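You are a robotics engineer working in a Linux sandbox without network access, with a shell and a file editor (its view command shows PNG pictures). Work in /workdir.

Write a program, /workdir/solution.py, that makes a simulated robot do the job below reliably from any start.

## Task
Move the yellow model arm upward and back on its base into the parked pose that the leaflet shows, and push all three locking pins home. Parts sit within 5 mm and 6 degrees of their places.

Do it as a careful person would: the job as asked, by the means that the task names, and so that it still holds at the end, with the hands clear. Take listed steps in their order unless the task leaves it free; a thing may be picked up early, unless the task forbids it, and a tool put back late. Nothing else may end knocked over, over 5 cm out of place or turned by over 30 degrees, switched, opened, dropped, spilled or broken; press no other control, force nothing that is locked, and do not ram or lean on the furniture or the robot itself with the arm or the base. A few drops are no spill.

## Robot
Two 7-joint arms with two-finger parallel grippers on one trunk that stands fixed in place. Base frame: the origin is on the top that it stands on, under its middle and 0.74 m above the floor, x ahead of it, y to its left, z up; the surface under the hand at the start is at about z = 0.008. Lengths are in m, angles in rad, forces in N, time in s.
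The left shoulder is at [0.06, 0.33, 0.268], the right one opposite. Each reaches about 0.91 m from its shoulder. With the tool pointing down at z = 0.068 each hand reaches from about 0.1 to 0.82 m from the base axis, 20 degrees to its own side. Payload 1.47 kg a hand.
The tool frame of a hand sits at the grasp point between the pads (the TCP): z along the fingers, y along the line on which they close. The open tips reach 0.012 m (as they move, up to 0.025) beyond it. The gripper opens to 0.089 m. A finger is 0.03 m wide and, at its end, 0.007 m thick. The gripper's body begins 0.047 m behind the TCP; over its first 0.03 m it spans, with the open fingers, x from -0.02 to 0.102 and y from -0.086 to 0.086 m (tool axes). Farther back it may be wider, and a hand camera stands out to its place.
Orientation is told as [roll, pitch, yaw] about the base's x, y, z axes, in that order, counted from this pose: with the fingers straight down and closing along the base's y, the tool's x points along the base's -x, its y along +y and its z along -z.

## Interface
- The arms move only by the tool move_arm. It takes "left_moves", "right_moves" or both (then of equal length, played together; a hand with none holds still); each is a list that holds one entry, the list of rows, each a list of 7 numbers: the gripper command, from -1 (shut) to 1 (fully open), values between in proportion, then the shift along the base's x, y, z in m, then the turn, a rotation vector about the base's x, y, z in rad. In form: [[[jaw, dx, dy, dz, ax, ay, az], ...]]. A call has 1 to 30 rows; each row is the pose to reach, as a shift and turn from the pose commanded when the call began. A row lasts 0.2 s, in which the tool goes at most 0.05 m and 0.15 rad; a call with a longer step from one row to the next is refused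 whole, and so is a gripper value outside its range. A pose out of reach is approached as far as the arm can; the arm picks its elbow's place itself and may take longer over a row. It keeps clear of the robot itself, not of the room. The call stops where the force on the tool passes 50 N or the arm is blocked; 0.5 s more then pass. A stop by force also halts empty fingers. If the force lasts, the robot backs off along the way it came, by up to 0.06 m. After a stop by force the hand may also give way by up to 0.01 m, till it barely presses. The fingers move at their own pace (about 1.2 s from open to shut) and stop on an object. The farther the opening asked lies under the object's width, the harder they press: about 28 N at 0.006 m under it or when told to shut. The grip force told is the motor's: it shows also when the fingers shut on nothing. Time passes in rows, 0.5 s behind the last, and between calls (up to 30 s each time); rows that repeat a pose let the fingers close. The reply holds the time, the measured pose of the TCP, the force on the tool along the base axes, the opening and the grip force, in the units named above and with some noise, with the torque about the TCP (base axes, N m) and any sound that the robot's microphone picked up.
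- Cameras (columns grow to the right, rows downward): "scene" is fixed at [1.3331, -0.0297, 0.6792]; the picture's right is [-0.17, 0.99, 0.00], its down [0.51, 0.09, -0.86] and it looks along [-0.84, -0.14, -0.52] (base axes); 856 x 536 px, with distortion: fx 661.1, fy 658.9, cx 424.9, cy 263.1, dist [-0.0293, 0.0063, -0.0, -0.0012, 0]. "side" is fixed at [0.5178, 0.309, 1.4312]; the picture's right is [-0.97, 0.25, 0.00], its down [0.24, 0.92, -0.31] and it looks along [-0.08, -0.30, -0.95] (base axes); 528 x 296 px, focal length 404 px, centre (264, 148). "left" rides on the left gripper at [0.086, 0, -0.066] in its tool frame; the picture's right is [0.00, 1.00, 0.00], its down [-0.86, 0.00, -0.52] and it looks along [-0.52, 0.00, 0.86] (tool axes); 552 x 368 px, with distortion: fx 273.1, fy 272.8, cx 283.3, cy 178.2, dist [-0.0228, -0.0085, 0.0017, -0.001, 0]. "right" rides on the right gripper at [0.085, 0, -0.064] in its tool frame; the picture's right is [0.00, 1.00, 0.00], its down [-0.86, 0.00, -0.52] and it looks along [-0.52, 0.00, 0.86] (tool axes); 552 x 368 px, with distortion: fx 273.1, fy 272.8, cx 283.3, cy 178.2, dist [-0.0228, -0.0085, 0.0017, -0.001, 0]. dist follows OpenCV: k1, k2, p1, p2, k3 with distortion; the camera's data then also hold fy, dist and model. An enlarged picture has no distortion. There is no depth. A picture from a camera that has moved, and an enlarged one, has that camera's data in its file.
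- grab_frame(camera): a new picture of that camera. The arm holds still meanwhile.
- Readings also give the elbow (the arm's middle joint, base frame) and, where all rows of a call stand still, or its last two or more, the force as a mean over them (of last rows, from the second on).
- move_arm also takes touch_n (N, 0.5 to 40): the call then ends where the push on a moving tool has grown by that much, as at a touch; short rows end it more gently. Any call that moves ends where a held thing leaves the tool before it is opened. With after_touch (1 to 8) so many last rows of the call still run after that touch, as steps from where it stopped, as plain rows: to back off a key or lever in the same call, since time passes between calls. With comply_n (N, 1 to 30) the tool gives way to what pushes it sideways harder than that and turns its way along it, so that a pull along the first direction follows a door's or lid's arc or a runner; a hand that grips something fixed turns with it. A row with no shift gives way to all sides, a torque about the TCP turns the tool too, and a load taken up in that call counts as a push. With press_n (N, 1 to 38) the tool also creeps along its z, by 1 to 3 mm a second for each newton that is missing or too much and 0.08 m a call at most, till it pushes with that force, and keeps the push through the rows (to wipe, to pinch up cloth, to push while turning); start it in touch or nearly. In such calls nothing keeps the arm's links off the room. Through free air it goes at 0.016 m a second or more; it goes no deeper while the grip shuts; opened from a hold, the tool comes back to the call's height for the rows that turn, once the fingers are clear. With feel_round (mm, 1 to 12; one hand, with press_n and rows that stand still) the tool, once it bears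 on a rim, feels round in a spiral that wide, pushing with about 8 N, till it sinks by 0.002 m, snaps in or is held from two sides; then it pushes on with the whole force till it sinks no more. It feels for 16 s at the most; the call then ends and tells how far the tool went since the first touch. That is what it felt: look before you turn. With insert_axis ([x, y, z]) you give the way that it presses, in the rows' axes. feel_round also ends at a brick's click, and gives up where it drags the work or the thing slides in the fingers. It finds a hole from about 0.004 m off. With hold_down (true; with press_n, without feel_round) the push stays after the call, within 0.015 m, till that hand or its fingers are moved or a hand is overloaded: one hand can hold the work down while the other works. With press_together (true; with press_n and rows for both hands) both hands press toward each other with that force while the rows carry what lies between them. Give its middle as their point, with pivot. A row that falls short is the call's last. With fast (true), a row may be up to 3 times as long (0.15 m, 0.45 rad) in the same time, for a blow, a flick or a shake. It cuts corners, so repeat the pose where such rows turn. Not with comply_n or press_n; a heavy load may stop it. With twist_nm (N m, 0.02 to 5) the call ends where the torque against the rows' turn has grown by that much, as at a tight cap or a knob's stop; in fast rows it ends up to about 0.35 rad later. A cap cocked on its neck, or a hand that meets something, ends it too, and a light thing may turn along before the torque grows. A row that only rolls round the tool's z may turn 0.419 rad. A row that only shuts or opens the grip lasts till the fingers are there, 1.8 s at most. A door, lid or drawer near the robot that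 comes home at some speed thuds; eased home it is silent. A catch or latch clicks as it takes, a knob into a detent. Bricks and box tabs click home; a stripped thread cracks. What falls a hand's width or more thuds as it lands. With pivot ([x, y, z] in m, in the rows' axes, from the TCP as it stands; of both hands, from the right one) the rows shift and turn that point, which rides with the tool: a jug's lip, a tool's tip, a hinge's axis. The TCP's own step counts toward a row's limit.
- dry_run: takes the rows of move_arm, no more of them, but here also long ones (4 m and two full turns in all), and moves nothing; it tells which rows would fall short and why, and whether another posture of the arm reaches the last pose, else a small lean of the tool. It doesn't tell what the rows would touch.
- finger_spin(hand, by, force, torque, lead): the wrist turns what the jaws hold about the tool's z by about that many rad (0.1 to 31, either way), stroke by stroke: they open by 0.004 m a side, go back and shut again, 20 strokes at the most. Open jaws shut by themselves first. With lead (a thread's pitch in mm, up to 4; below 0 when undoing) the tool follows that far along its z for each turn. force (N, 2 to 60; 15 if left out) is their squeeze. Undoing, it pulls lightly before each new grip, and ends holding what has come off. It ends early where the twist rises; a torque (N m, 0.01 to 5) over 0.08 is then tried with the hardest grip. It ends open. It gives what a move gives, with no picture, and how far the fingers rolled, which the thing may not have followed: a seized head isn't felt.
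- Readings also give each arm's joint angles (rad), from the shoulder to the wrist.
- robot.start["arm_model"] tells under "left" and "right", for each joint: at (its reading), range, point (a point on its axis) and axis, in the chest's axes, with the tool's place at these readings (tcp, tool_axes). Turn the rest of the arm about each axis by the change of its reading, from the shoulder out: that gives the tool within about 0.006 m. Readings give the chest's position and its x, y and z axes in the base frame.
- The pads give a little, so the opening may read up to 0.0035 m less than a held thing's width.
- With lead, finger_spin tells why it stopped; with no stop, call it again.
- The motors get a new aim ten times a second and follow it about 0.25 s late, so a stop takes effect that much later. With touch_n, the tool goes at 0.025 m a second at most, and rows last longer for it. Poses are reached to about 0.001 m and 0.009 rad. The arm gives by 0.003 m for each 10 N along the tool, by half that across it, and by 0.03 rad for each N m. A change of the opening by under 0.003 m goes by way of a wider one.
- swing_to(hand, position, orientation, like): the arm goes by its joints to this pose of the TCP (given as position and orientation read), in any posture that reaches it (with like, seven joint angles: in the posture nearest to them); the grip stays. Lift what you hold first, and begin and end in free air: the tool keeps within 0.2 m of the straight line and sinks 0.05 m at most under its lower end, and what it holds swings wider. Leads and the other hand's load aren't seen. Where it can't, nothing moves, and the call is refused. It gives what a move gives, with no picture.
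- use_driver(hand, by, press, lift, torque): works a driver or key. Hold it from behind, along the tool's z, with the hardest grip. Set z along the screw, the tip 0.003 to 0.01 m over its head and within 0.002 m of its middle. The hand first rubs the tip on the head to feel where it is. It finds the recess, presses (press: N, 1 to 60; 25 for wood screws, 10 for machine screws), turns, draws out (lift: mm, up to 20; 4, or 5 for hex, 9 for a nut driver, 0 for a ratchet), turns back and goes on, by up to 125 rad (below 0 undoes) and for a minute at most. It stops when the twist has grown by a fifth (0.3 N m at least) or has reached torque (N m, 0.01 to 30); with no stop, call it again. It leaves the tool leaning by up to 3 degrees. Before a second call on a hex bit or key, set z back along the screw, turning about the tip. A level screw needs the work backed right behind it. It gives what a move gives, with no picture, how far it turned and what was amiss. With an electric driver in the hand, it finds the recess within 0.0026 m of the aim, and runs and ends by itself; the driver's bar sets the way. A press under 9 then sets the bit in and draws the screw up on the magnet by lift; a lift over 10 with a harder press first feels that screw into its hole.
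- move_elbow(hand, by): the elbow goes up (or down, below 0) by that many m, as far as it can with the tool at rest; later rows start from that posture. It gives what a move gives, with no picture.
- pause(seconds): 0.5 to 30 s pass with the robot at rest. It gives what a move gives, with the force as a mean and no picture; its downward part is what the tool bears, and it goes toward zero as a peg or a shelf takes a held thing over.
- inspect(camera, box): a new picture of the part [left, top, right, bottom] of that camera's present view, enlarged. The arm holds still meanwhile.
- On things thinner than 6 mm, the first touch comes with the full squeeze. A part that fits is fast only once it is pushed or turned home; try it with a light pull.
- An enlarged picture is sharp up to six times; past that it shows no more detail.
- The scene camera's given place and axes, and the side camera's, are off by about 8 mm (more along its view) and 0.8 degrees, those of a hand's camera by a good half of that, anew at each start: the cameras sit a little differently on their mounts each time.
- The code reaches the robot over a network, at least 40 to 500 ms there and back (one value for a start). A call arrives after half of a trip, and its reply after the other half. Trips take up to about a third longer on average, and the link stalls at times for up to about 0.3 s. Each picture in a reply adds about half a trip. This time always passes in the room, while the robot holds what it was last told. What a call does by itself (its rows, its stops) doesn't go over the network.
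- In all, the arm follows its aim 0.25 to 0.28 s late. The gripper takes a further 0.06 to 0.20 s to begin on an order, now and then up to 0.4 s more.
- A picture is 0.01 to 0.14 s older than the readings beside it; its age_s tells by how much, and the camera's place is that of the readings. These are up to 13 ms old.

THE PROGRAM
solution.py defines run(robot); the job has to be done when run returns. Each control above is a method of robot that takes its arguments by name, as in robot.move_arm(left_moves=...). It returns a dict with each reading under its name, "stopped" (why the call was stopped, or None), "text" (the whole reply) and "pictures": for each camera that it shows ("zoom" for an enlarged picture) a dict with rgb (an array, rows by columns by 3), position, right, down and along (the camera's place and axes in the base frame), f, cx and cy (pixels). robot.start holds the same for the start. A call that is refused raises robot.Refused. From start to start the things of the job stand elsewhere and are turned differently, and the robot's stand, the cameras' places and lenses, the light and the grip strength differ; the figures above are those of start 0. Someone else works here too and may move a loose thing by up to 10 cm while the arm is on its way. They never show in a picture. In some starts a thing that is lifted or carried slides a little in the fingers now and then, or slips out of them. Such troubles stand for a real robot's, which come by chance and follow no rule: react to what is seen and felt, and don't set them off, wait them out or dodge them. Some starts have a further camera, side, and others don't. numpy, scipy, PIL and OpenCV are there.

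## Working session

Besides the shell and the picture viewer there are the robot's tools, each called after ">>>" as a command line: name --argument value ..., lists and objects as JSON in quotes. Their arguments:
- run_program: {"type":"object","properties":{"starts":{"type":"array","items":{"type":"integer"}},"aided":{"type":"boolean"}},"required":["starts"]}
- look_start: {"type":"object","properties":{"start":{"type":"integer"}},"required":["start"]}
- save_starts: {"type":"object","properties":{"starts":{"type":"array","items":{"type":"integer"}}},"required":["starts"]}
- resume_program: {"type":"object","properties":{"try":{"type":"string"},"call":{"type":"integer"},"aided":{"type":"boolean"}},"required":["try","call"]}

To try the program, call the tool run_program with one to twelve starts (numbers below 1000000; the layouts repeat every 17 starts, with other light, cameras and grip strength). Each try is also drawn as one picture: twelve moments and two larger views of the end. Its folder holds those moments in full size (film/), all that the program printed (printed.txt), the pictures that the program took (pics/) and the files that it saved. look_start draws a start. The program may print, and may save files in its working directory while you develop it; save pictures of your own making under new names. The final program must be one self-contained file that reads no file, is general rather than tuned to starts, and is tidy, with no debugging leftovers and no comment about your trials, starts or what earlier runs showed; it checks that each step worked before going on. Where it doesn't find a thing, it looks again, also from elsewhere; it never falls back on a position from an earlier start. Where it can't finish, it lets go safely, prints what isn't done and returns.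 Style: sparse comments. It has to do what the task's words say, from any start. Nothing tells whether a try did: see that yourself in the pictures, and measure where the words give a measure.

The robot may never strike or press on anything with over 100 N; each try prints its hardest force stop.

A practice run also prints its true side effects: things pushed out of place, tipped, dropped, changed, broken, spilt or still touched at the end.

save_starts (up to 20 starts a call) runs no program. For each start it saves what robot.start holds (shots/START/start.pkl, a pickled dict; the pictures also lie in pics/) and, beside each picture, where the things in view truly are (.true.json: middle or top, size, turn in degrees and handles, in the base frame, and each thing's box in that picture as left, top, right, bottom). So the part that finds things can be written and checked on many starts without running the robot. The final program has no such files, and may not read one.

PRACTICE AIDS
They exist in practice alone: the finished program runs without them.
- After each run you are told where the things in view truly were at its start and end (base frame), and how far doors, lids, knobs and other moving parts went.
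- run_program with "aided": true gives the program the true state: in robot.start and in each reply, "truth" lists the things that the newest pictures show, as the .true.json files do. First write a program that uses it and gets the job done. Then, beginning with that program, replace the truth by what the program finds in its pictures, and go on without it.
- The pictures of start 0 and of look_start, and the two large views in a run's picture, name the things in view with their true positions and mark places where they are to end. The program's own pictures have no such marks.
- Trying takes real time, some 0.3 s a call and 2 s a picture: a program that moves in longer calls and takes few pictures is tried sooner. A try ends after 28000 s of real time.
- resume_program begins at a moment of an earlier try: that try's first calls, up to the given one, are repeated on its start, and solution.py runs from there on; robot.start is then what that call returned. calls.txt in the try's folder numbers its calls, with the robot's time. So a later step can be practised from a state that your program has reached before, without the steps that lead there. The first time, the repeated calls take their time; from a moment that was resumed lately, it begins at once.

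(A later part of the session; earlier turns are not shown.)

>>> run_program --starts '[2006,2007,2008,2009,2010,2011]'

```text
start 2006: the program ran to its end; ended at 422 s after 236 calls; force stops 0; side effects: none; picture: runs/031_start2006/film.png
truly, at the start (base frame, m): locking pin middle [0.124, 0.075, 0.009], turned 90.0 degrees; locking pin middle [0.189, -0.079, 0.009], turned 14.0 degrees; locking pin middle [0.374, 0.063, 0.009], turned -119.0 degrees; model upper arm middle [0.46, -0.19, 0.172], turned to -55.0 degrees (shut -55.0, open 18.0); model forearm middle [0.538, -0.245, 0.196], turned to -98.0 degrees (shut -148.0, open -60.0); model turret middle [0.39, -0.192, 0.1], turned to 28.0 degrees (shut -40.0, open 60.0); model wrist middle [0.593, -0.233, 0.08], turned to -27.0 degrees (shut -50.0, open 35.0); locking pin rack middle [0.262, 0.021, 0.017], turned 135.0 degrees; leaflet middle [0.502, -0.579, 0.133], turned 146.0 degrees
truly, at the end (base frame, m): locking pin middle [0.398, -0.168, 0.157], turned 136.0 degrees; locking pin middle [0.374, -0.144, 0.26], turned -43.0 degrees; locking pin middle [0.396, -0.11, 0.062], turned -44.0 degrees; model upper arm middle [0.388, -0.158, 0.201], turned to 18.3 degrees (shut -55.0, open 18.0); locking pin rack middle [0.262, 0.021, 0.017], turned 135.0 degrees; model forearm middle [0.364, -0.175, 0.268], turned to -148.3 degrees (shut -148.0, open -60.0); model turret middle [0.387, -0.188, 0.1], turned to -0.0 degrees (shut -40.0, open 60.0); model wrist middle [0.456, -0.228, 0.197], turned to 34.1 degrees (shut -50.0, open 35.0); leaflet middle [0.502, -0.579, 0.133], turned 146.0 degrees
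truly, parts that move: model upper arm turns from -55 (shut) to 18 (open) degrees: -55 at the start, -55 to 18.3 on the way, 18.3 at the end; model forearm turns from -148 (shut) to -60 (open) degrees: -98 at the start, -148.3 to -98 on the way, -148.3 at the end; model turret turns from -40 (shut) to 60 (open) degrees: 28 at the start, -0.1 to 29.7 on the way, -0 at the end; model wrist turns from -50 (shut) to 35 (open) degrees: -27 at the start, -27.3 to 35 on the way, 34.1 at the end
the left hand was stopped: stopped in row 4 (left hand): the held thing left the tool; the commanded pose is now the measured one
The model arm is parked and its three pins are home.

start 2007: the program ran to its end; ended at 482 s after 237 calls; force stops 0; side effects: none; picture: runs/031_start2007/film.png
truly, at the start (base frame, m): locking pin middle [0.093, 0.069, 0.009], turned 43.0 degrees; locking pin middle [0.279, 0.127, 0.009], turned -32.0 degrees; locking pin middle [0.143, -0.119, 0.009], turned 45.0 degrees; model upper arm middle [0.389, -0.12, 0.172], turned to -55.0 degrees (shut -55.0, open 18.0); model forearm middle [0.468, -0.174, 0.196], turned to -98.0 degrees (shut -148.0, open -60.0); model turret middle [0.319, -0.121, 0.1], turned to 28.0 degrees (shut -40.0, open 60.0); model wrist middle [0.522, -0.162, 0.08], turned to -27.0 degrees (shut -50.0, open 35.0); locking pin rack middle [0.191, 0.092, 0.017], turned 135.0 degrees
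truly, at the end (base frame, m): locking pin middle [0.328, -0.097, 0.157], turned 138.0 degrees; locking pin middle [0.326, -0.039, 0.062], turned -84.0 degrees; locking pin middle [0.304, -0.073, 0.26], turned 135.0 degrees; model upper arm middle [0.317, -0.087, 0.201], turned to 18.3 degrees (shut -55.0, open 18.0); locking pin rack middle [0.191, 0.092, 0.017], turned 135.0 degrees; model forearm middle [0.294, -0.105, 0.268], turned to -148.3 degrees (shut -148.0, open -60.0); model turret middle [0.316, -0.118, 0.1], turned to -0.0 degrees (shut -40.0, open 60.0); model wrist middle [0.386, -0.158, 0.197], turned to 34.1 degrees (shut -50.0, open 35.0); leaflet middle [0.556, -0.602, 0.133], turned 151.0 degrees
truly, parts that move: model upper arm turns from -55 (shut) to 18 (open) degrees: -55 at the start, -55 to 18.3 on the way, 18.3 at the end; model forearm turns from -148 (shut) to -60 (open) degrees: -98 at the start, -148.3 to -98 on the way, -148.3 at the end; model turret turns from -40 (shut) to 60 (open) degrees: 28 at the start, -0.2 to 29.3 on the way, -0 at the end; model wrist turns from -50 (shut) to 35 (open) degrees: -27 at the start, -27.2 to 35.3 on the way, 34.1 at the end
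The model arm is parked and its three pins are home.

start 2008: the program ran to its end; ended at 346 s after 191 calls; force stops 0; side effects: none; picture: runs/031_start2008/film.png
truly, at the start (base frame, m): locking pin middle [0.127, 0.049, 0.009], turned 72.0 degrees; locking pin middle [0.254, 0.169, 0.009], turned 29.0 degrees; locking pin middle [0.33, 0.127, 0.009], turned 28.0 degrees; model upper arm middle [0.389, -0.12, 0.172], turned to -55.0 degrees (shut -55.0, open 18.0); model forearm middle [0.468, -0.174, 0.196], turned to -98.0 degrees (shut -148.0, open -60.0); model turret middle [0.319, -0.121, 0.1], turned to 28.0 degrees (shut -40.0, open 60.0); model wrist middle [0.522, -0.162, 0.08], turned to -27.0 degrees (shut -50.0, open 35.0); locking pin rack middle [0.191, 0.092, 0.017], turned 135.0 degrees
truly, at the end (base frame, m): locking pin middle [0.304, -0.073, 0.26], turned 135.0 degrees; locking pin middle [0.328, -0.097, 0.157], turned 136.0 degrees; locking pin middle [0.325, -0.04, 0.062], turned -81.0 degrees; model upper arm middle [0.317, -0.087, 0.201], turned to 18.3 degrees (shut -55.0, open 18.0); locking pin rack middle [0.191, 0.092, 0.017], turned 135.0 degrees; model forearm middle [0.294, -0.105, 0.268], turned to -148.3 degrees (shut -148.0, open -60.0); model turret middle [0.316, -0.118, 0.1], turned to 0.1 degrees (shut -40.0, open 60.0); model wrist middle [0.386, -0.158, 0.197], turned to 33.5 degrees (shut -50.0, open 35.0); leaflet middle [0.461, -0.607, 0.133], turned 131.0 degrees
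truly, parts that move: model upper arm turns from -55 (shut) to 18 (open) degrees: -55 at the start, -55 to 18.3 on the way, 18.3 at the end; model forearm turns from -148 (shut) to -60 (open) degrees: -98 at the start, -148.3 to -98 on the way, -148.3 at the end; model turret turns from -40 (shut) to 60 (open) degrees: 28 at the start, 0 to 29.5 on the way, 0.1 at the end; model wrist turns from -50 (shut) to 35 (open) degrees: -27 at the start, -28.1 to 34.4 on the way, 33.5 at the end
the left hand was stopped: stopped in row 17 (left hand): the held thing left the tool; the commanded pose is now the measured one
The model arm is parked and its three pins are home.

start 2009: the program ran to its end; ended at 2296 s after 1515 calls; force stops 0; side effects: none; picture: runs/031_start2009/film.png
truly, at the start (base frame, m): locking pin middle [0.108, -0.1, 0.009], turned -162.0 degrees; locking pin middle [0.276, 0.113, 0.009], turned -139.0 degrees; locking pin middle [0.272, 0.002, 0.009], turned -44.0 degrees; model upper arm middle [0.389, -0.12, 0.172], turned to -55.0 degrees (shut -55.0, open 18.0); model forearm middle [0.468, -0.174, 0.196], turned to -98.0 degrees (shut -148.0, open -60.0); model turret middle [0.319, -0.121, 0.1], turned to 28.0 degrees (shut -40.0, open 60.0); model wrist middle [0.522, -0.162, 0.08], turned to -27.0 degrees (shut -50.0, open 35.0); locking pin rack middle [0.191, 0.092, 0.017], turned 135.0 degrees
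truly, at the end (base frame, m): locking pin middle [0.328, -0.097, 0.157], turned 137.0 degrees; locking pin middle [0.299, 0.107, 0.033], turned 57.0 degrees; locking pin middle [0.326, -0.04, 0.062], turned -56.0 degrees; model wrist middle [0.386, -0.158, 0.198], turned to 34.9 degrees (shut -50.0, open 35.0); leaflet middle [0.308, -0.642, 0.133], turned 116.0 degrees
truly, parts that move: model upper arm turns from -55 (shut) to 18 (open) degrees: -55 at the start, -55 to 18.3 on the way, 18.3 at the end; model forearm turns from -148 (shut) to -60 (open) degrees: -98 at the start, -148.3 to -98 on the way, -148.2 at the end; model turret turns from -40 (shut) to 60 (open) degrees: 28 at the start, -0 to 29.8 on the way, -0 at the end; model wrist turns from -50 (shut) to 35 (open) degrees: -27 at the start, -27.2 to 35.3 on the way, 34.9 at the end
the left hand was stopped: stopped in row 1 (left hand): the held thing left the tool; the commanded pose is now the measured one
Not done: pushing the elbow pin home

start 2010: the program ran to its end; ended at 430 s after 219 calls; force stops 1, the hardest at 50 N; side effects: none; picture: runs/031_start2010/film.png
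truly, at the start (base frame, m): locking pin middle [0.279, 0.178, 0.009], turned 88.0 degrees; locking pin middle [0.162, 0.223, 0.009], turned -167.0 degrees; locking pin middle [0.121, 0.01, 0.009], turned -134.0 degrees; model upper arm middle [0.389, -0.12, 0.172], turned to -55.0 degrees (shut -55.0, open 18.0); model forearm middle [0.468, -0.174, 0.196], turned to -98.0 degrees (shut -148.0, open -60.0); model turret middle [0.319, -0.121, 0.1], turned to 28.0 degrees (shut -40.0, open 60.0); model wrist middle [0.522, -0.162, 0.08], turned to -27.0 degrees (shut -50.0, open 35.0); locking pin rack middle [0.191, 0.092, 0.017], turned 135.0 degrees
truly, at the end (base frame, m): locking pin middle [0.325, -0.04, 0.062], turned -71.0 degrees; locking pin middle [0.328, -0.097, 0.157], turned 137.0 degrees; locking pin middle [0.304, -0.073, 0.26], turned 135.0 degrees; model upper arm middle [0.317, -0.087, 0.201], turned to 18.3 degrees (shut -55.0, open 18.0); locking pin rack middle [0.191, 0.092, 0.017], turned 135.0 degrees; model forearm middle [0.294, -0.105, 0.268], turned to -148.3 degrees (shut -148.0, open -60.0); model turret middle [0.316, -0.118, 0.1], turned to 0.1 degrees (shut -40.0, open 60.0); model wrist middle [0.386, -0.158, 0.197], turned to 34.3 degrees (shut -50.0, open 35.0); leaflet middle [0.607, -0.629, 0.133], turned 140.0 degrees
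truly, parts that move: model upper arm turns from -55 (shut) to 18 (open) degrees: -55 at the start, -55 to 18.3 on the way, 18.3 at the end; model forearm turns from -148 (shut) to -60 (open) degrees: -98 at the start, -148.3 to -98 on the way, -148.3 at the end; model turret turns from -40 (shut) to 60 (open) degrees: 28 at the start, -0.2 to 29.2 on the way, 0.1 at the end; model wrist turns from -50 (shut) to 35 (open) degrees: -27 at the start, -27.2 to 35.3 on the way, 34.3 at the end
the fingers did not close on the pin
The model arm is parked and its three pins are home.

start 2011: the program ran to its end; ended at 342 s after 210 calls; force stops 0; side effects: none; picture: runs/031_start2011/film.png
truly, at the start (base frame, m): locking pin middle [0.193, -0.123, 0.009], turned -65.0 degrees; locking pin middle [0.277, 0.203, 0.009], turned -3.0 degrees; locking pin middle [0.37, 0.019, 0.009], turned -58.0 degrees; model upper arm middle [0.46, -0.19, 0.172], turned to -55.0 degrees (shut -55.0, open 18.0); model forearm middle [0.538, -0.245, 0.196], turned to -98.0 degrees (shut -148.0, open -60.0); model turret middle [0.39, -0.192, 0.1], turned to 28.0 degrees (shut -40.0, open 60.0); model wrist middle [0.593, -0.233, 0.08], turned to -27.0 degrees (shut -50.0, open 35.0); locking pin rack middle [0.177, -0.047, 0.017], turned 116.0 degrees
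truly, at the end (base frame, m): locking pin middle [0.374, -0.144, 0.26], turned 135.0 degrees; locking pin middle [0.398, -0.168, 0.157], turned 137.0 degrees; locking pin middle [0.396, -0.111, 0.062], turned -52.0 degrees; model upper arm middle [0.388, -0.158, 0.201], turned to 18.3 degrees (shut -55.0, open 18.0); model forearm middle [0.364, -0.175, 0.268], turned to -148.3 degrees (shut -148.0, open -60.0); model turret middle [0.387, -0.188, 0.1], turned to 0.1 degrees (shut -40.0, open 60.0); model wrist middle [0.456, -0.228, 0.198], turned to 34.8 degrees (shut -50.0, open 35.0); locking pin rack middle [0.177, -0.047, 0.017], turned 116.0 degrees; leaflet middle [0.668, -0.671, 0.133], turned 116.0 degrees
truly, parts that move: model upper arm turns from -55 (shut) to 18 (open) degrees: -55 at the start, -55 to 18.3 on the way, 18.3 at the end; model forearm turns from -148 (shut) to -60 (open) degrees: -98 at the start, -148.3 to -98 on the way, -148.3 at the end; model turret turns from -40 (shut) to 60 (open) degrees: 28 at the start, 0 to 29.9 on the way, 0.1 at the end; model wrist turns from -50 (shut) to 35 (open) degrees: -27 at the start, -27.2 to 35.3 on the way, 34.8 at the end
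The model arm is parked and its three pins are home.
```

```bash
cd /workdir; ls runs/031_start2009 runs/031_start2009/film; ls runs/031_start2009/pics | wc -l; cat runs/031_start2009/printed.txt; wc -l runs/031_start2009/calls.txt; sed -n 1,5p runs/031_start2009/calls.txt; grep -n -i "stop\|left the" runs/031_start2009/calls.txt | head -40
```

```text
runs/031_start2009:
calls.txt
film
film.png
pics
printed.txt
solution.py

runs/031_start2009/film:
00_0s.png
01_81s.png
02_243s.png
03_471s.png
04_731s.png
05_967s.png
06_1201s.png
07_1584s.png
08_1746s.png
09_1900s.png
10_2125s.png
11_2296s.png
792
the left hand was stopped: stopped in row 1 (left hand): the held thing left the tool; the commanded pose is now the measured one
Not done: pushing the elbow pin home
1515 runs/031_start2009/calls.txt
1 3.5 s move_arm
2 4.9 s move_arm
3 7.0 s swing_to
4 9.1 s swing_to
5 11.2 s swing_to
```

View /workdir/runs/031_start2009/film.png

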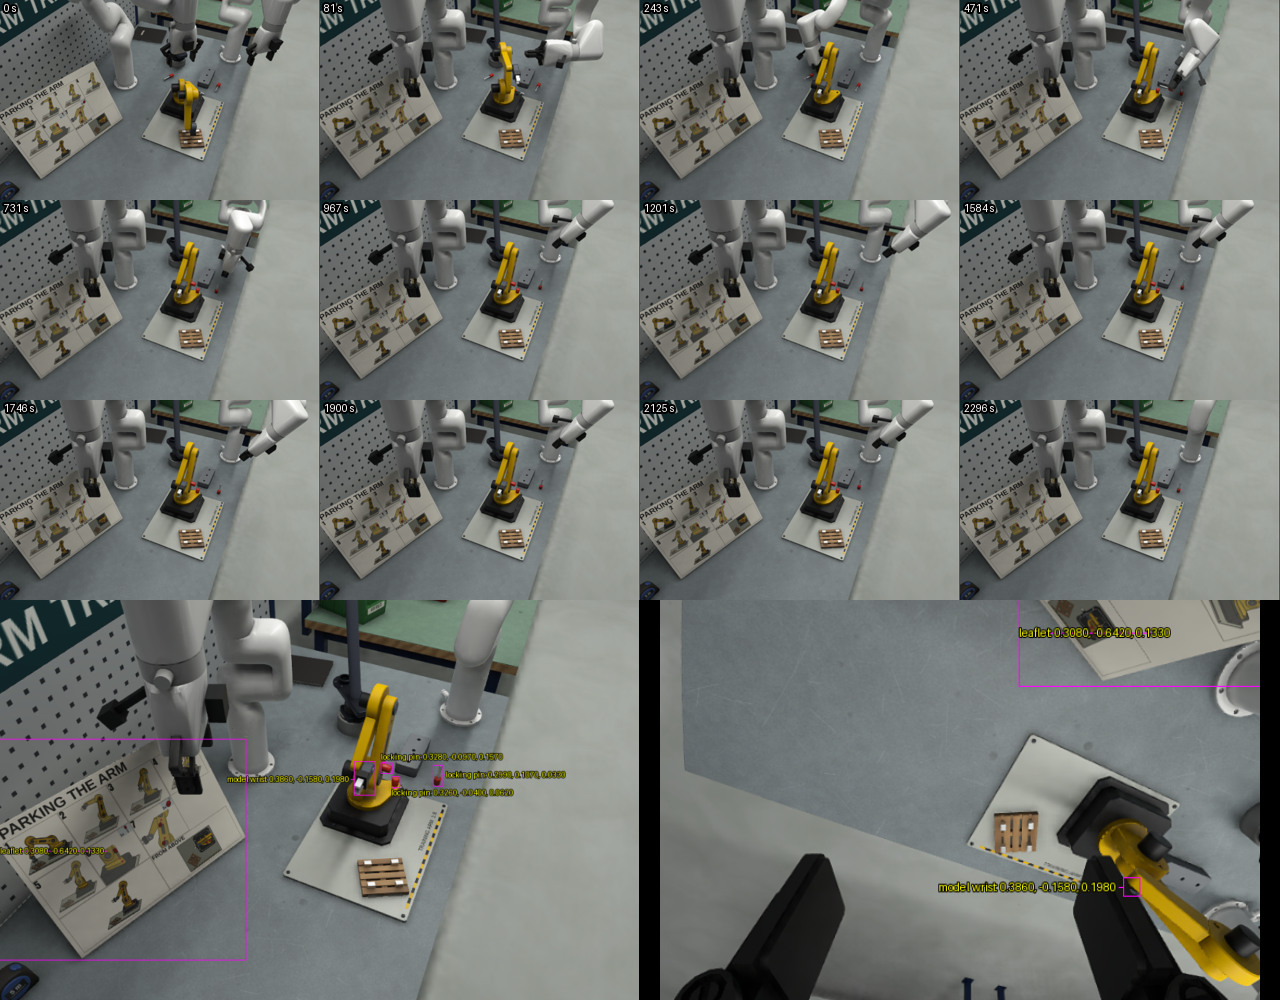

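```bash
cd /workdir; sed -n 420,900p solution.py
```

```text
            rows.append([float(v) for v in (jaw, *(T[:3, 3] - self.aim[:3, 3]), *turn)])
        return {f"{self.name}_moves": [rows]}

    def move(self, poses, step=0.03, turn=0.12, settle=0, **options):
        """Go straight through the poses. Returns why the robot stopped early, or None."""
        todo = list(dense([self.aim, *poses], step, turn)[1:]) + [poses[-1]] * settle
        while todo:
            count = next((i for i, T in enumerate(todo[:30]) if np.trace(T[:3, :3] @ self.aim[:3, :3].T) < 0), 30)
            part, todo = todo[:count], todo[count:]
            self.job.state = self.job.robot.move_arm(**self.rows(part), **options)
            stopped = self.job.state["stopped"]
            self.aim = self.pose if stopped or "press_n" in options else part[-1]
            if stopped:
                return stopped
        return None

    def go(self, poses, **options):
        stopped = self.move(poses, **options)
        if stopped:
            raise Trouble(f"the {self.name} hand was stopped: {stopped}")
        if np.linalg.norm(self.pose[:3, 3] - self.aim[:3, 3]) > 0.012:
            self.aim = self.pose
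            raise Trouble(f"the {self.name} hand fell short")

    def grip(self, width):
        if abs(width - self.opening) > 1e-4:
            self.opening = width
            self.move([self.aim], settle=1)

    def reaches(self, poses):
        reply = self.job.robot.dry_run(**self.rows(poses))
        return not any("fall short" in key for key in reply)

    def rate(self, Q, poses, solids, berth=0.005):
        """Cost, first and last posture for each of these postures that gets through the poses, best first."""
        paths, room = self.arm.follow(Q, dense(poses, 0.035, 0.15))
        paths, room = paths[room > 12 * berth], room[room > 12 * berth]
        if not len(paths):
            return []
        free = self.arm.link_gap(paths.reshape(-1, 7), solids).reshape(len(paths), -1).min(1)
        cost = (1.5 * (1 - free / 0.06) ** 2 + 1.5 * (1 - np.minimum(room / 0.3, 1)) ** 2
                + 0.3 * np.abs(paths[:, :, 2]).max(1) + 0.3 * (paths[:, :, 5].min(1) < 0)
                + 0.05 * np.abs(paths[:, 0] - self.joints).sum(1))
        return [(cost[i], paths[i, 0], paths[i, -1]) for i in np.argsort(cost) if free[i] > berth]

    def options(self, poses, solids):
        Q = self.arm.postures(poses[0], self.joints)
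        return self.rate(Q, poses, solids) if len(Q) else []

    def can_follow(self, poses, solids):
        return bool(self.rate(self.joints[None], [self.aim, *poses], solids, 0))

    def joint_route(self, goal, solids, refused):
        """Corners of a free way in joint space, by two trees that grow toward each other."""
        def margins(Q):
            return np.c_[self.arm.link_gap(Q, solids),
                         tool_gap(self.arm.forward(Q)[0], self.width, solids + [self.arm.column], self.held)]

        ends = np.array([self.joints, goal])
        tight = np.minimum(margins(ends) - 0.003, 0.02)

        def free(a, b):
            Q = np.linspace(a, b, int(np.abs(b - a).max() / 0.05) + 2)
            if any(np.abs(Q - (c + d) / 2).max(1).min() < 0.4 * np.abs(d - c).max() for c, d in refused):
                return False
            away = np.abs(Q[:, None] - ends).max(2)
            need = np.minimum((tight + 0.04 * away[..., None]).min(1), 0.02)
            return all((margins(Q[i::4]) >= need[i::4]).all() for i in (2, 0, 1, 3) if i < len(Q))

        if free(*ends):
            return ends
        rng = np.random.default_rng([self.job.setbacks, len(refused)])
        weights = np.array([2, 2, 1.5, 1.5, 1, 1, 0.5])
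        trees = [[[ends[0]]], [[ends[1]]]]
        for i in range(1200):
            share = rng.uniform()
            target = ends[0] * share + ends[1] * (1 - share) + rng.normal(size=7) * (0.3 + i / 800)
            target = np.clip(target, self.arm.limits[:, 0] + 0.1, self.arm.limits[:, 1] - 0.1)
            grown = []
            for tree in trees[::1 if i % 2 else -1]:
                branch = min(tree, key=lambda b: np.linalg.norm((b[-1] - target) * weights))
                if not grown:
                    target = branch[-1] + (target - branch[-1]) / max(1, np.abs(target - branch[-1]).max() / 0.7)
                if not free(branch[-1], target):
                    break
                tree.append(branch + [target])
                grown.append(tree)
            if len(grown) == 2:
                corners, route = trees[0][-1] + trees[1][-1][-2::-1], [ends[0]]
                while len(corners) > 1:
                    skip = next(k for k in range(len(corners) - 1, 0, -1) if k == 1 or free(corners[0], corners[k]))
                    corners = corners[skip:]
                    route.append(corners[0])
                return route
        raise Trouble(f"the {self.name} arm finds no free way")

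    def swing_leg(self, q):
        """False if the robot refuses to swing to this posture."""
        T = self.arm.forward(q[None])[0][0]
        with warnings.catch_warnings():
            warnings.simplefilter("ignore")
            angles = Rotation.from_matrix(T[:3, :3] @ TOOL_DOWN).as_euler("xyz")
        try:
            self.job.state = self.job.robot.swing_to(
                hand=self.name, position=T[:3, 3].tolist(), orientation=angles.tolist(), like=q.tolist())
        except self.job.robot.Refused:
            return False
        self.aim = self.pose
        if self.job.state["stopped"]:
            raise Trouble(f"the {self.name} arm was stopped: {self.job.state['stopped']}")
        return True

    def swing(self, goal, solids):
        """Go to a posture by the joints, in short legs that keep to the planned way, and round any refused leg."""
        if np.abs(goal - self.joints).max() < 0.03:
            return
        refused = []
        while len(refused) < 6:
            route, legs = self.joint_route(goal, solids, refused), []
            for a, b in zip(route, route[1:]):
                count = int(np.abs((b - a) * [2, 2, 1.5, 1.5, 1, 1, 0.7]).max() / 0.9) + 1
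                legs += list(np.linspace(a, b, count + 1)[1:])
            stuck = next((q for q in legs if not self.swing_leg(q)), None)
            if stuck is None:
                return
            refused.append((self.joints, stuck))
        raise Trouble(f"the {self.name} arm would not swing")


# ---------------------------------------------------------------- seeing

CAMERAS = ("scene", "side", "left", "right")


def yellowness(rgb):
    r, g, b = np.moveaxis(rgb, -1, 0)
    return (np.minimum(r, 1.25 * g) - b - np.maximum(g - 1.05 * r, 0) * 2) / (np.maximum(r, g) + 10)


def redness(rgb):
    r, g, b = np.moveaxis(rgb, -1, 0)
    return (r - np.maximum(g, b) - np.maximum(g - b, 0)) / (r + 28)


def sample(image, uv):
    flat = uv.reshape(-1, uv.shape[-2], 2).astype(np.float32)
    values = cv2.remap(image, flat, None, cv2.INTER_LINEAR, borderMode=cv2.BORDER_REPLICATE)
    return values.reshape(uv.shape[:-1] + image.shape[2:])


class View:
    """A picture with its camera, and the screens: solids that may hide things in it."""

    def __init__(self, picture, camera, screens=()):
        self.camera, self.screens = camera, list(screens)
        self.rgb = picture["rgb"].astype(np.float32)
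        self.size = np.array(self.rgb.shape[1::-1])
        turn = np.column_stack([picture[k] for k in ("right", "down", "along")])
        self.frame = self.told = pose(picture["position"], rot(rotvec(turn)))
        self.focal = np.array([picture["f"], picture.get("fy", picture["f"])], float)
        self.centre = np.array([picture["cx"], picture["cy"]], float)
        self.dist = np.array(picture.get("dist", np.zeros(5)), float)

    def correct(self, error):
        self.frame = self.told @ pose(error[:3], rot(error[3:]))
        return self

    @property
    def eye(self):
        return self.frame[:3, 3]

    def scale(self, point):
        """Pixels a metre at a point."""
        return self.focal[0] / max((point - self.eye) @ self.frame[:3, 2], 0.02)

    def project(self, points):
        q = (points - self.eye) @ self.frame[:3, :3]
        x, y = np.moveaxis(q[..., :2] / np.maximum(q[..., 2:], 1e-3), -1, 0)
        k1, k2, p1, p2 = self.dist[:4]
        r = np.minimum(x * x + y * y, 2.5)
        gain = 1 + k1 * r + k2 * r * r
        bent = np.stack([x * gain + 2 * p1 * x * y + p2 * (r + 2 * x * x),
                         y * gain + 2 * p2 * x * y + p1 * (r + 2 * y * y)], -1)
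        return bent * self.focal + self.centre

    def rays(self, uv):
        flat = ((np.asarray(uv, float) - self.centre) / self.focal).reshape(-1, 1, 2)
        straight = cv2.undistortPoints(flat, np.eye(3), self.dist)[:, 0]
        return unit(np.c_[straight, np.ones(len(straight))] @ self.frame[:3, :3].T)

    def inside(self, uv, border=0):
        return ((uv >= border) & (uv <= self.size - 1 - border)).all(-1)

    def shows(self, points):
        """Which points are in the picture and not behind a screen."""
        sight = points - self.eye
        clear = first_hit(self.screens, self.eye, unit(sight), np.linalg.norm(sight, axis=1)) < 0
        return clear & self.inside(self.project(points), 4)

    def miss(self, point, through):
        """How far a point is from the line of sight through another."""
        return np.linalg.norm(cross(unit(through - self.eye), point - self.eye))


def outline_marks(view, solids, spacing):
    """Points on the visible outlines: solid, place, pixel, outward normal, and the colours on both sides."""
    found = []
    for i, solid in enumerate(solids):
        q = (solid.corners - view.eye) @ view.frame[:3, :3]
        if q[:, 2].min() < 0.02:
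            continue
        flat = q[:, :2] / q[:, 2:] * view.focal
        a = ConvexHull(flat).vertices
        b = np.roll(a, -1)
        run = np.r_[0, np.cumsum(np.linalg.norm(flat[b] - flat[a], axis=1))]
        at = np.arange(min(spacing, run[-1]) / 2, run[-1], spacing)
        j = np.searchsorted(run, at) - 1
        edge = solid.corners[b[j]] - solid.corners[a[j]]
        points = solid.corners[a[j]] + edge * ((at - run[j]) / np.diff(run)[j])[:, None]
        uv = view.project(points)
        along = unit(view.project(points + edge * 1e-3) - uv)
        found.append(np.c_[np.full(len(at), i), points, uv, along[:, 1], -along[:, 0]])
    marks = np.vstack(found + [np.zeros((0, 8))])
    marks = marks[view.inside(marks[:, 4:6], 4)]
    index, uv, normal = marks[:, 0].astype(int), marks[:, 4:6], marks[:, 6:8]
    world = solids + view.screens
    colours = np.array([s.colour for s in world] + ["G"])
    steps = np.array([-0.06, -0.3, 0.3, 0.6])[:, None, None] * spacing
    hits = np.zeros((4, 0), int)
    if len(uv):
        hits = first_hit(world, view.eye, view.rays(uv + normal * steps)).reshape(4, -1)
    own, inner, outer, beyond = colours[hits]
    keep = (hits[0] == index) & (inner == own) & (outer != own) & (beyond == outer)
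    return index[keep], marks[keep, 1:4], uv[keep], normal[keep], own[keep], outer[keep]


def edge_offsets(view, uv, normal, inner, outer, reach):
    """How far along each normal the picture shows the expected edge, and whether it shows one."""
    t = np.arange(-np.ceil(reach) - 2, np.ceil(reach) + 2.01, 0.5)
    profile = gaussian_filter1d(sample(view.rgb, uv[:, None] + t[:, None] * normal[:, None]), 1.4, axis=1)
    change = np.linalg.norm(np.gradient(profile, axis=1), axis=2)
    strength = plain = change / (profile.mean(2) + 15) * 0.6
    for colour, feature in (("K", -np.log(profile.mean(2) + 15)),
                            ("Y", 2 * np.clip(yellowness(profile), 0.15, 0.8)),
                            ("R", 2 * np.clip(redness(profile), 0.1, 0.7))):
        sign = ((outer == colour) * 1.0 - (inner == colour))[:, None]
        strength = np.where(sign != 0, sign * np.gradient(feature, axis=1) + 0.4 * (colour == "R") * plain, strength)
    strength[:, np.abs(t) > reach] = 0
    rows = np.arange(len(uv))
    j = (strength * np.exp(-0.5 * (t / reach) ** 2)).argmax(1)
    seen = strength[rows, j] > 0.03
    j = np.where(np.abs(np.arange(len(t)) - j[:, None]) <= 2, change, 0).argmax(1).clip(1, len(t) - 2)
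    a, b, c = change[rows, j - 1], change[rows, j], change[rows, j + 1]
    return t[j] + 0.5 * np.clip(0.5 * (a - c) / np.minimum(a - 2 * b + c, -1e-6), -1, 1), seen


class Fit:
    """Parameters of jointed parts, fitted so that their outlines lie on the edges in some views.

    The parts named as shiny count only once the search is narrow, as their gleams would mislead it.
    """

    def __init__(self, parts, arrange, mean, cov, views, reaches, grain, start=None, shiny=()):
        root = np.linalg.cholesky(cov)
        links = np.array([link for link, _ in parts])
        self.x = np.array(mean if start is None else start, float)
        self.cov, self.names, self.good = cov, np.array([]), np.array([], bool)
        for reach in reaches:
            frames = np.array(arrange(self.x))
            solids = [solid.at(frames[link]) for link, solid in parts]
            data, names, shown = [], [], []
            for view in views:
                pixel = max(1.0, grain * view.scale(frames[0][:3, 3]))
                index, points, uv, normal, inner, outer = outline_marks(view, solids, 5 * pixel)
                if len(index):
                    offset, seen = edge_offsets(view, uv, normal, inner, outer, reach * pixel)
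                    local = inv(frames)[links[index]] @ np.c_[points, np.ones(len(index))][..., None]
                    data.append((view, links[index], local, uv + offset[:, None] * normal, normal / pixel))
                    names += [solids[i].name for i in index]
                    shown += [found and (reach < 5 or solids[i].name not in shiny) for found, i in zip(seen, index)]
            if not data:
                return

            def misses(x):
                at = np.array(arrange(x))
                return np.concatenate([((v.project((at[k] @ p)[:, :3, 0]) - edge) * n).sum(1)
                                       for v, k, p, edge, n in data])

            miss = misses(self.x)
            J = np.column_stack([(misses(self.x + column * 1e-3) - miss) * 1e3 for column in root.T])
            drift, step = np.linalg.solve(root, self.x - mean), np.zeros(len(mean))
            for _ in range(8):
                weight = np.array(shown) / (1 + ((miss + J @ step) / (0.2 * reach)) ** 2) / 4
                information = J.T @ (J * weight[:, None]) + np.eye(len(mean))
                step = np.linalg.solve(information, -J.T @ (weight * miss) - drift)
            self.x = self.x + root @ step
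            self.cov = root @ inv(information) @ root.T
            self.names, self.good = np.array(names), np.array(shown) & (np.abs(miss + J @ step) < 1)
        arrange(self.x)

    def support(self, *names):
        """The share of these parts' outline that the pictures bear out."""
        chosen = np.isin(self.names, names)
        return self.good[chosen].sum() / (chosen.sum() + 4)


def colour_marks():
    """Points on the model's yellow parts and on its dark parts, in its working pose."""
    frames = link_frames(np.r_[0, 0, 0, 0, WORKING])
    yellow = np.vstack([place(frames[1], np.c_[circle(0, 0, 0.036, 6), np.full(6, 0.066)]),
                        place(frames[1], np.insert(circle(0, 0.128, 0.034, 5), 1, -0.014, axis=1)),
                        place(frames[2], np.outer([0.04, 0.07, 0.1, 0.13], EZ) + [0.017, 0.012, 0]),
                        place(frames[2], np.outer([0.04, 0.07, 0.1, 0.13], EZ) + [-0.017, 0.012, 0]),
                        place(frames[3], np.insert(circle(0, 0, 0.034, 6), 1, -0.014, axis=1)),
                        place(frames[3], np.outer(np.linspace(0.05, 0.12, 6), EZ) - 0.014 * EY)])
    dark = np.vstack([np.c_[circle(0, 0, 0.075, 10), np.full(10, 0.025)], place(frames[4], [[0, 0.012, 0.03]] * 2)])
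    return np.vstack([yellow, dark]), len(yellow)


MARKS, YELLOW_MARKS = colour_marks()


def colour_match(view):
    """A function that tells how well the picture's colours agree with the marks, for rows of their pixels."""
    blur = 0.005 * view.focal[0] / np.linalg.norm(view.eye - [0.4, 0, 0.1])
    yellow = (yellowness(view.rgb) > 0.45) * 1.0
    dark = np.maximum(view.rgb.max(2) < 0.5 * np.median(view.rgb), 0.6 * yellow)
    yellow, dark = (cv2.GaussianBlur(np.float32(mask), (0, 0), blur) for mask in (yellow, dark))

    def match(uv):
        shown = np.hstack([sample(yellow, uv[:, :YELLOW_MARKS]), sample(dark, uv[:, YELLOW_MARKS:])])
        return (shown * view.inside(uv)).mean(1)

    return match


def search_model(views):
    """Rough places (x, y, z, yaw) at which the model's colours agree with the pictures, best first."""
    matches = [colour_match(view) for view in views]

    def score(places):
        world = MARKS @ rot(np.outer(places[:, 2], EZ)).transpose(0, 2, 1) + (places * (1, 1, 0))[:, None]
        return sum(match(view.project(world)) * (1 if view.camera == "scene" else 0.4)
                   for view, match in zip(views, matches))

    grid = np.mgrid[0.1:0.8:0.015, -0.55:0.5:0.015, 0:2 * np.pi:12 * DEG].reshape(3, -1).T
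    scores = np.concatenate([score(part) for part in np.array_split(grid, 40)])
    for _ in range(25):
        best = grid[scores.argmax()]
        scores[(np.abs(grid[:, :2] - best[:2]).max(1) < 0.02) & (np.cos(grid[:, 2] - best[2]) > 0.95)] = 0
        yield np.r_[best[:2], 0, best[2]]


class Scene:
    """What is known of the model (place and joints) and of the errors of the cameras' mounts."""

    @classmethod
    def locate(cls, views):
        for where in search_model(views):
            scene = cls(where)
            fit = scene.fit(views, (16, 12, 10, 8, 6, 4))
            fit = scene.fit(views, (12, 8, 6, 4, 3, 2, 2), scene.aimed(fit.x, views))
            if min(fit.support("upper"), fit.support("elbow", "fore"), fit.support("block", "flange")) > 0.6:
                scene.accept(fit)
                return scene
        return None

    def __init__(self, where):
        self.x = np.r_[where, WORKING, np.zeros(24)]
        fixed, riding = [0.008, 0.008, 0.012] + [0.012] * 3, [0.005, 0.005, 0.007] + [0.007] * 3
        self.cov = np.diag(np.r_[0.03, 0.03, 0.002, 0.2, [2 * DEG] * 4, fixed, fixed, riding, riding] ** 2)

    @property
    def joints(self):
        return self.x[4:8]

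    @property
    def frames(self):
        return link_frames(self.x)

    @staticmethod
    def mount(camera):
        return np.arange(6) + 8 + 6 * CAMERAS.index(camera)

    def correct(self, view, x=None):
        return view.correct((self.x if x is None else x)[self.mount(view.camera)])

    def aimed(self, x, views):
        """These values with each fixed camera panned and tilted till its colours agree with the model's place."""
        x, turns = x.copy(), np.mgrid[-0.05:0.05:0.002, -0.05:0.05:0.002].reshape(2, -1).T
        for name, view in {view.camera: view for view in views if view.camera not in HANDS}.items():
            uv = self.correct(view, x).project(place(link_frames(x)[0], MARKS))
            pan, tilt = turns[colour_match(view)(uv + turns[:, None] * view.focal).argmax()]
            x[self.mount(name)] += (0, 0, 0, tilt, -pan, 0)
        return x

    def expect(self, joint, angle):
        """A joint was moved, which may have shifted the others a little."""
        self.x[4 + joint] = angle
        self.cov[4:8, 4:8] += np.diag((np.array([3, 1.5, 1.5, 2]) * DEG) ** 2)
        self.cov[4 + joint, 4 + joint] += (5 * DEG) ** 2

    def fit(self, views, reaches, start=None):
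        def arrange(x):
            for view in views:
                self.correct(view, x)
            return link_frames(x)

        return Fit(MODEL, arrange, self.x, self.cov, views, reaches, 0.5 * MM, start)

    def accept(self, fit):
        self.x, self.cov = fit.x, fit.cov + np.diag(np.r_[[1e-4] * 4, [1e-3] * 4, [1e-4] * 24] ** 2)


def red_heads(view):
    """Red blobs of about a pin head's size: where each lies if it is on the table, and where by its size."""
    mask = cv2.morphologyEx(np.uint8(redness(cv2.blur(view.rgb, (2, 2))) > 0.3), cv2.MORPH_CLOSE, np.ones((3, 3)))
    cv2.drawContours(mask, cv2.findContours(mask, cv2.RETR_EXTERNAL, cv2.CHAIN_APPROX_SIMPLE)[0], -1, 1, -1)
    depth = cv2.distanceTransform(mask, cv2.DIST_L2, cv2.DIST_MASK_PRECISE)
    pixels = np.argwhere(mask)[:, ::-1]
    inset = depth[mask > 0]
    heads = []
    while len(pixels) and inset.max() > 1.9:
        radius, away = inset.max(), np.linalg.norm(pixels - pixels[inset.argmax()], axis=1)
        ray = view.rays(pixels[(away < 1.4 * radius) & (inset > 0.45 * radius)].mean(0))[0]
        keep = away > 1.7 * radius + 2
        pixels, inset = pixels[keep], inset[keep]
        if ray[2] < -0.15:
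            head = view.eye + ray * (HEAD_R - view.eye[2]) / ray[2]
            size = radius / view.scale(head) / HEAD_R
            if 0.55 < size < 1.6:
                heads.append((head, view.eye + (head - view.eye) / max(size, 1)))
    return heads


def pin_pose(head, direction):
    """A pin's frame, with x as nearly downward as it can be."""
    return pose(head, axes(direction, -EZ) if abs(direction[2]) < 0.99 else square_to(direction))


def fit_pin(view, start, spread, reaches, shiny=()):
    """The pin pose near the start that fits the view, and the fit. Spread: x, y, z, roll, pitch."""
    def nudged(x):
        return start @ pose(x[:3], rot(np.r_[x[3:], 0]))

    fit = Fit([(0, s) for s in PIN], lambda x: [nudged(x)], np.zeros(5), np.diag(np.square(spread)),
              [view], reaches, 0.22 * MM, shiny=shiny)
    return nudged(fit.x), fit


def shaft_evidence(view, head, ways):
    """How clearly a streak as wide as a shaft runs from the head in each direction."""
    smooth = np.log(cv2.GaussianBlur(view.rgb, (0, 0), max(0.6, 0.25 * MM * view.scale(head))) + 15)
    along, across = np.arange(20, 50) * MM, np.arange(-6, 6.1, 0.5) * MM
    sides = unit(cross(ways, head - view.eye))
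    strips = head + ways[:, None, None] * along[:, None, None] + sides[:, None, None] * across[:, None]
    profiles = sample(smooth, view.project(strips)).reshape(len(ways), 3, 10, -1, 3).mean(2)
    steps = np.abs(np.diff(profiles, axis=2)).mean(3)
    streak = np.minimum(steps[..., :12].sum(2), steps[..., 12:].sum(2))
    return np.where(view.shows(strips[:, 5::10, 12].reshape(-1, 3)).reshape(-1, 3), streak, 0.12).min(1)


def loose_pin(view, near):
    """The pose of the pin whose head shows about there, or None. Most pins lie flat on the table."""
    heads = [h for h in red_heads(view) if view.miss(near, h[0]) < 0.02]
    if not heads:
        return None
    low, high = min(heads, key=lambda h: view.miss(near, h[0]))
    azimuth, found = np.arange(0, 360, 2) * DEG, []
    for head, rise, count, penalty in ((low, 0, 3, 0), (high, 0, 1, 0.05), (low, -20, 1, 0.15), (low, 15, 1, 0.15),
                                       (high, 40, 2, 0.2), (high, -45, 2, 0.2), (low, 89, 1, 0.15)):
        if found and max(found)[0] > 1.2:
            break
        ways = rot(np.outer(azimuth, EZ)) @ rot(-rise * DEG * EY) @ EX
        streak = shaft_evidence(view, head, ways)
        for _ in range(count):
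            start = pin_pose(head, ways[streak.argmax()])
            streak[np.cos(azimuth - azimuth[streak.argmax()]) > 0.97] = 0
            pin, fit = fit_pin(view, start, (0.003, 0.004, 0.004, 0.3, 0.08), (12, 8, 6, 5, 5, 3), ("shaft", "tip"))
            shaft = 0.3 if rise > 80 else shaft_evidence(view, pin[:3, 3], pin[None, :3, 2])[0]
            found.append((fit.support("head") + 0.8 * shaft / (shaft + 0.2) - penalty, len(found), pin))
```

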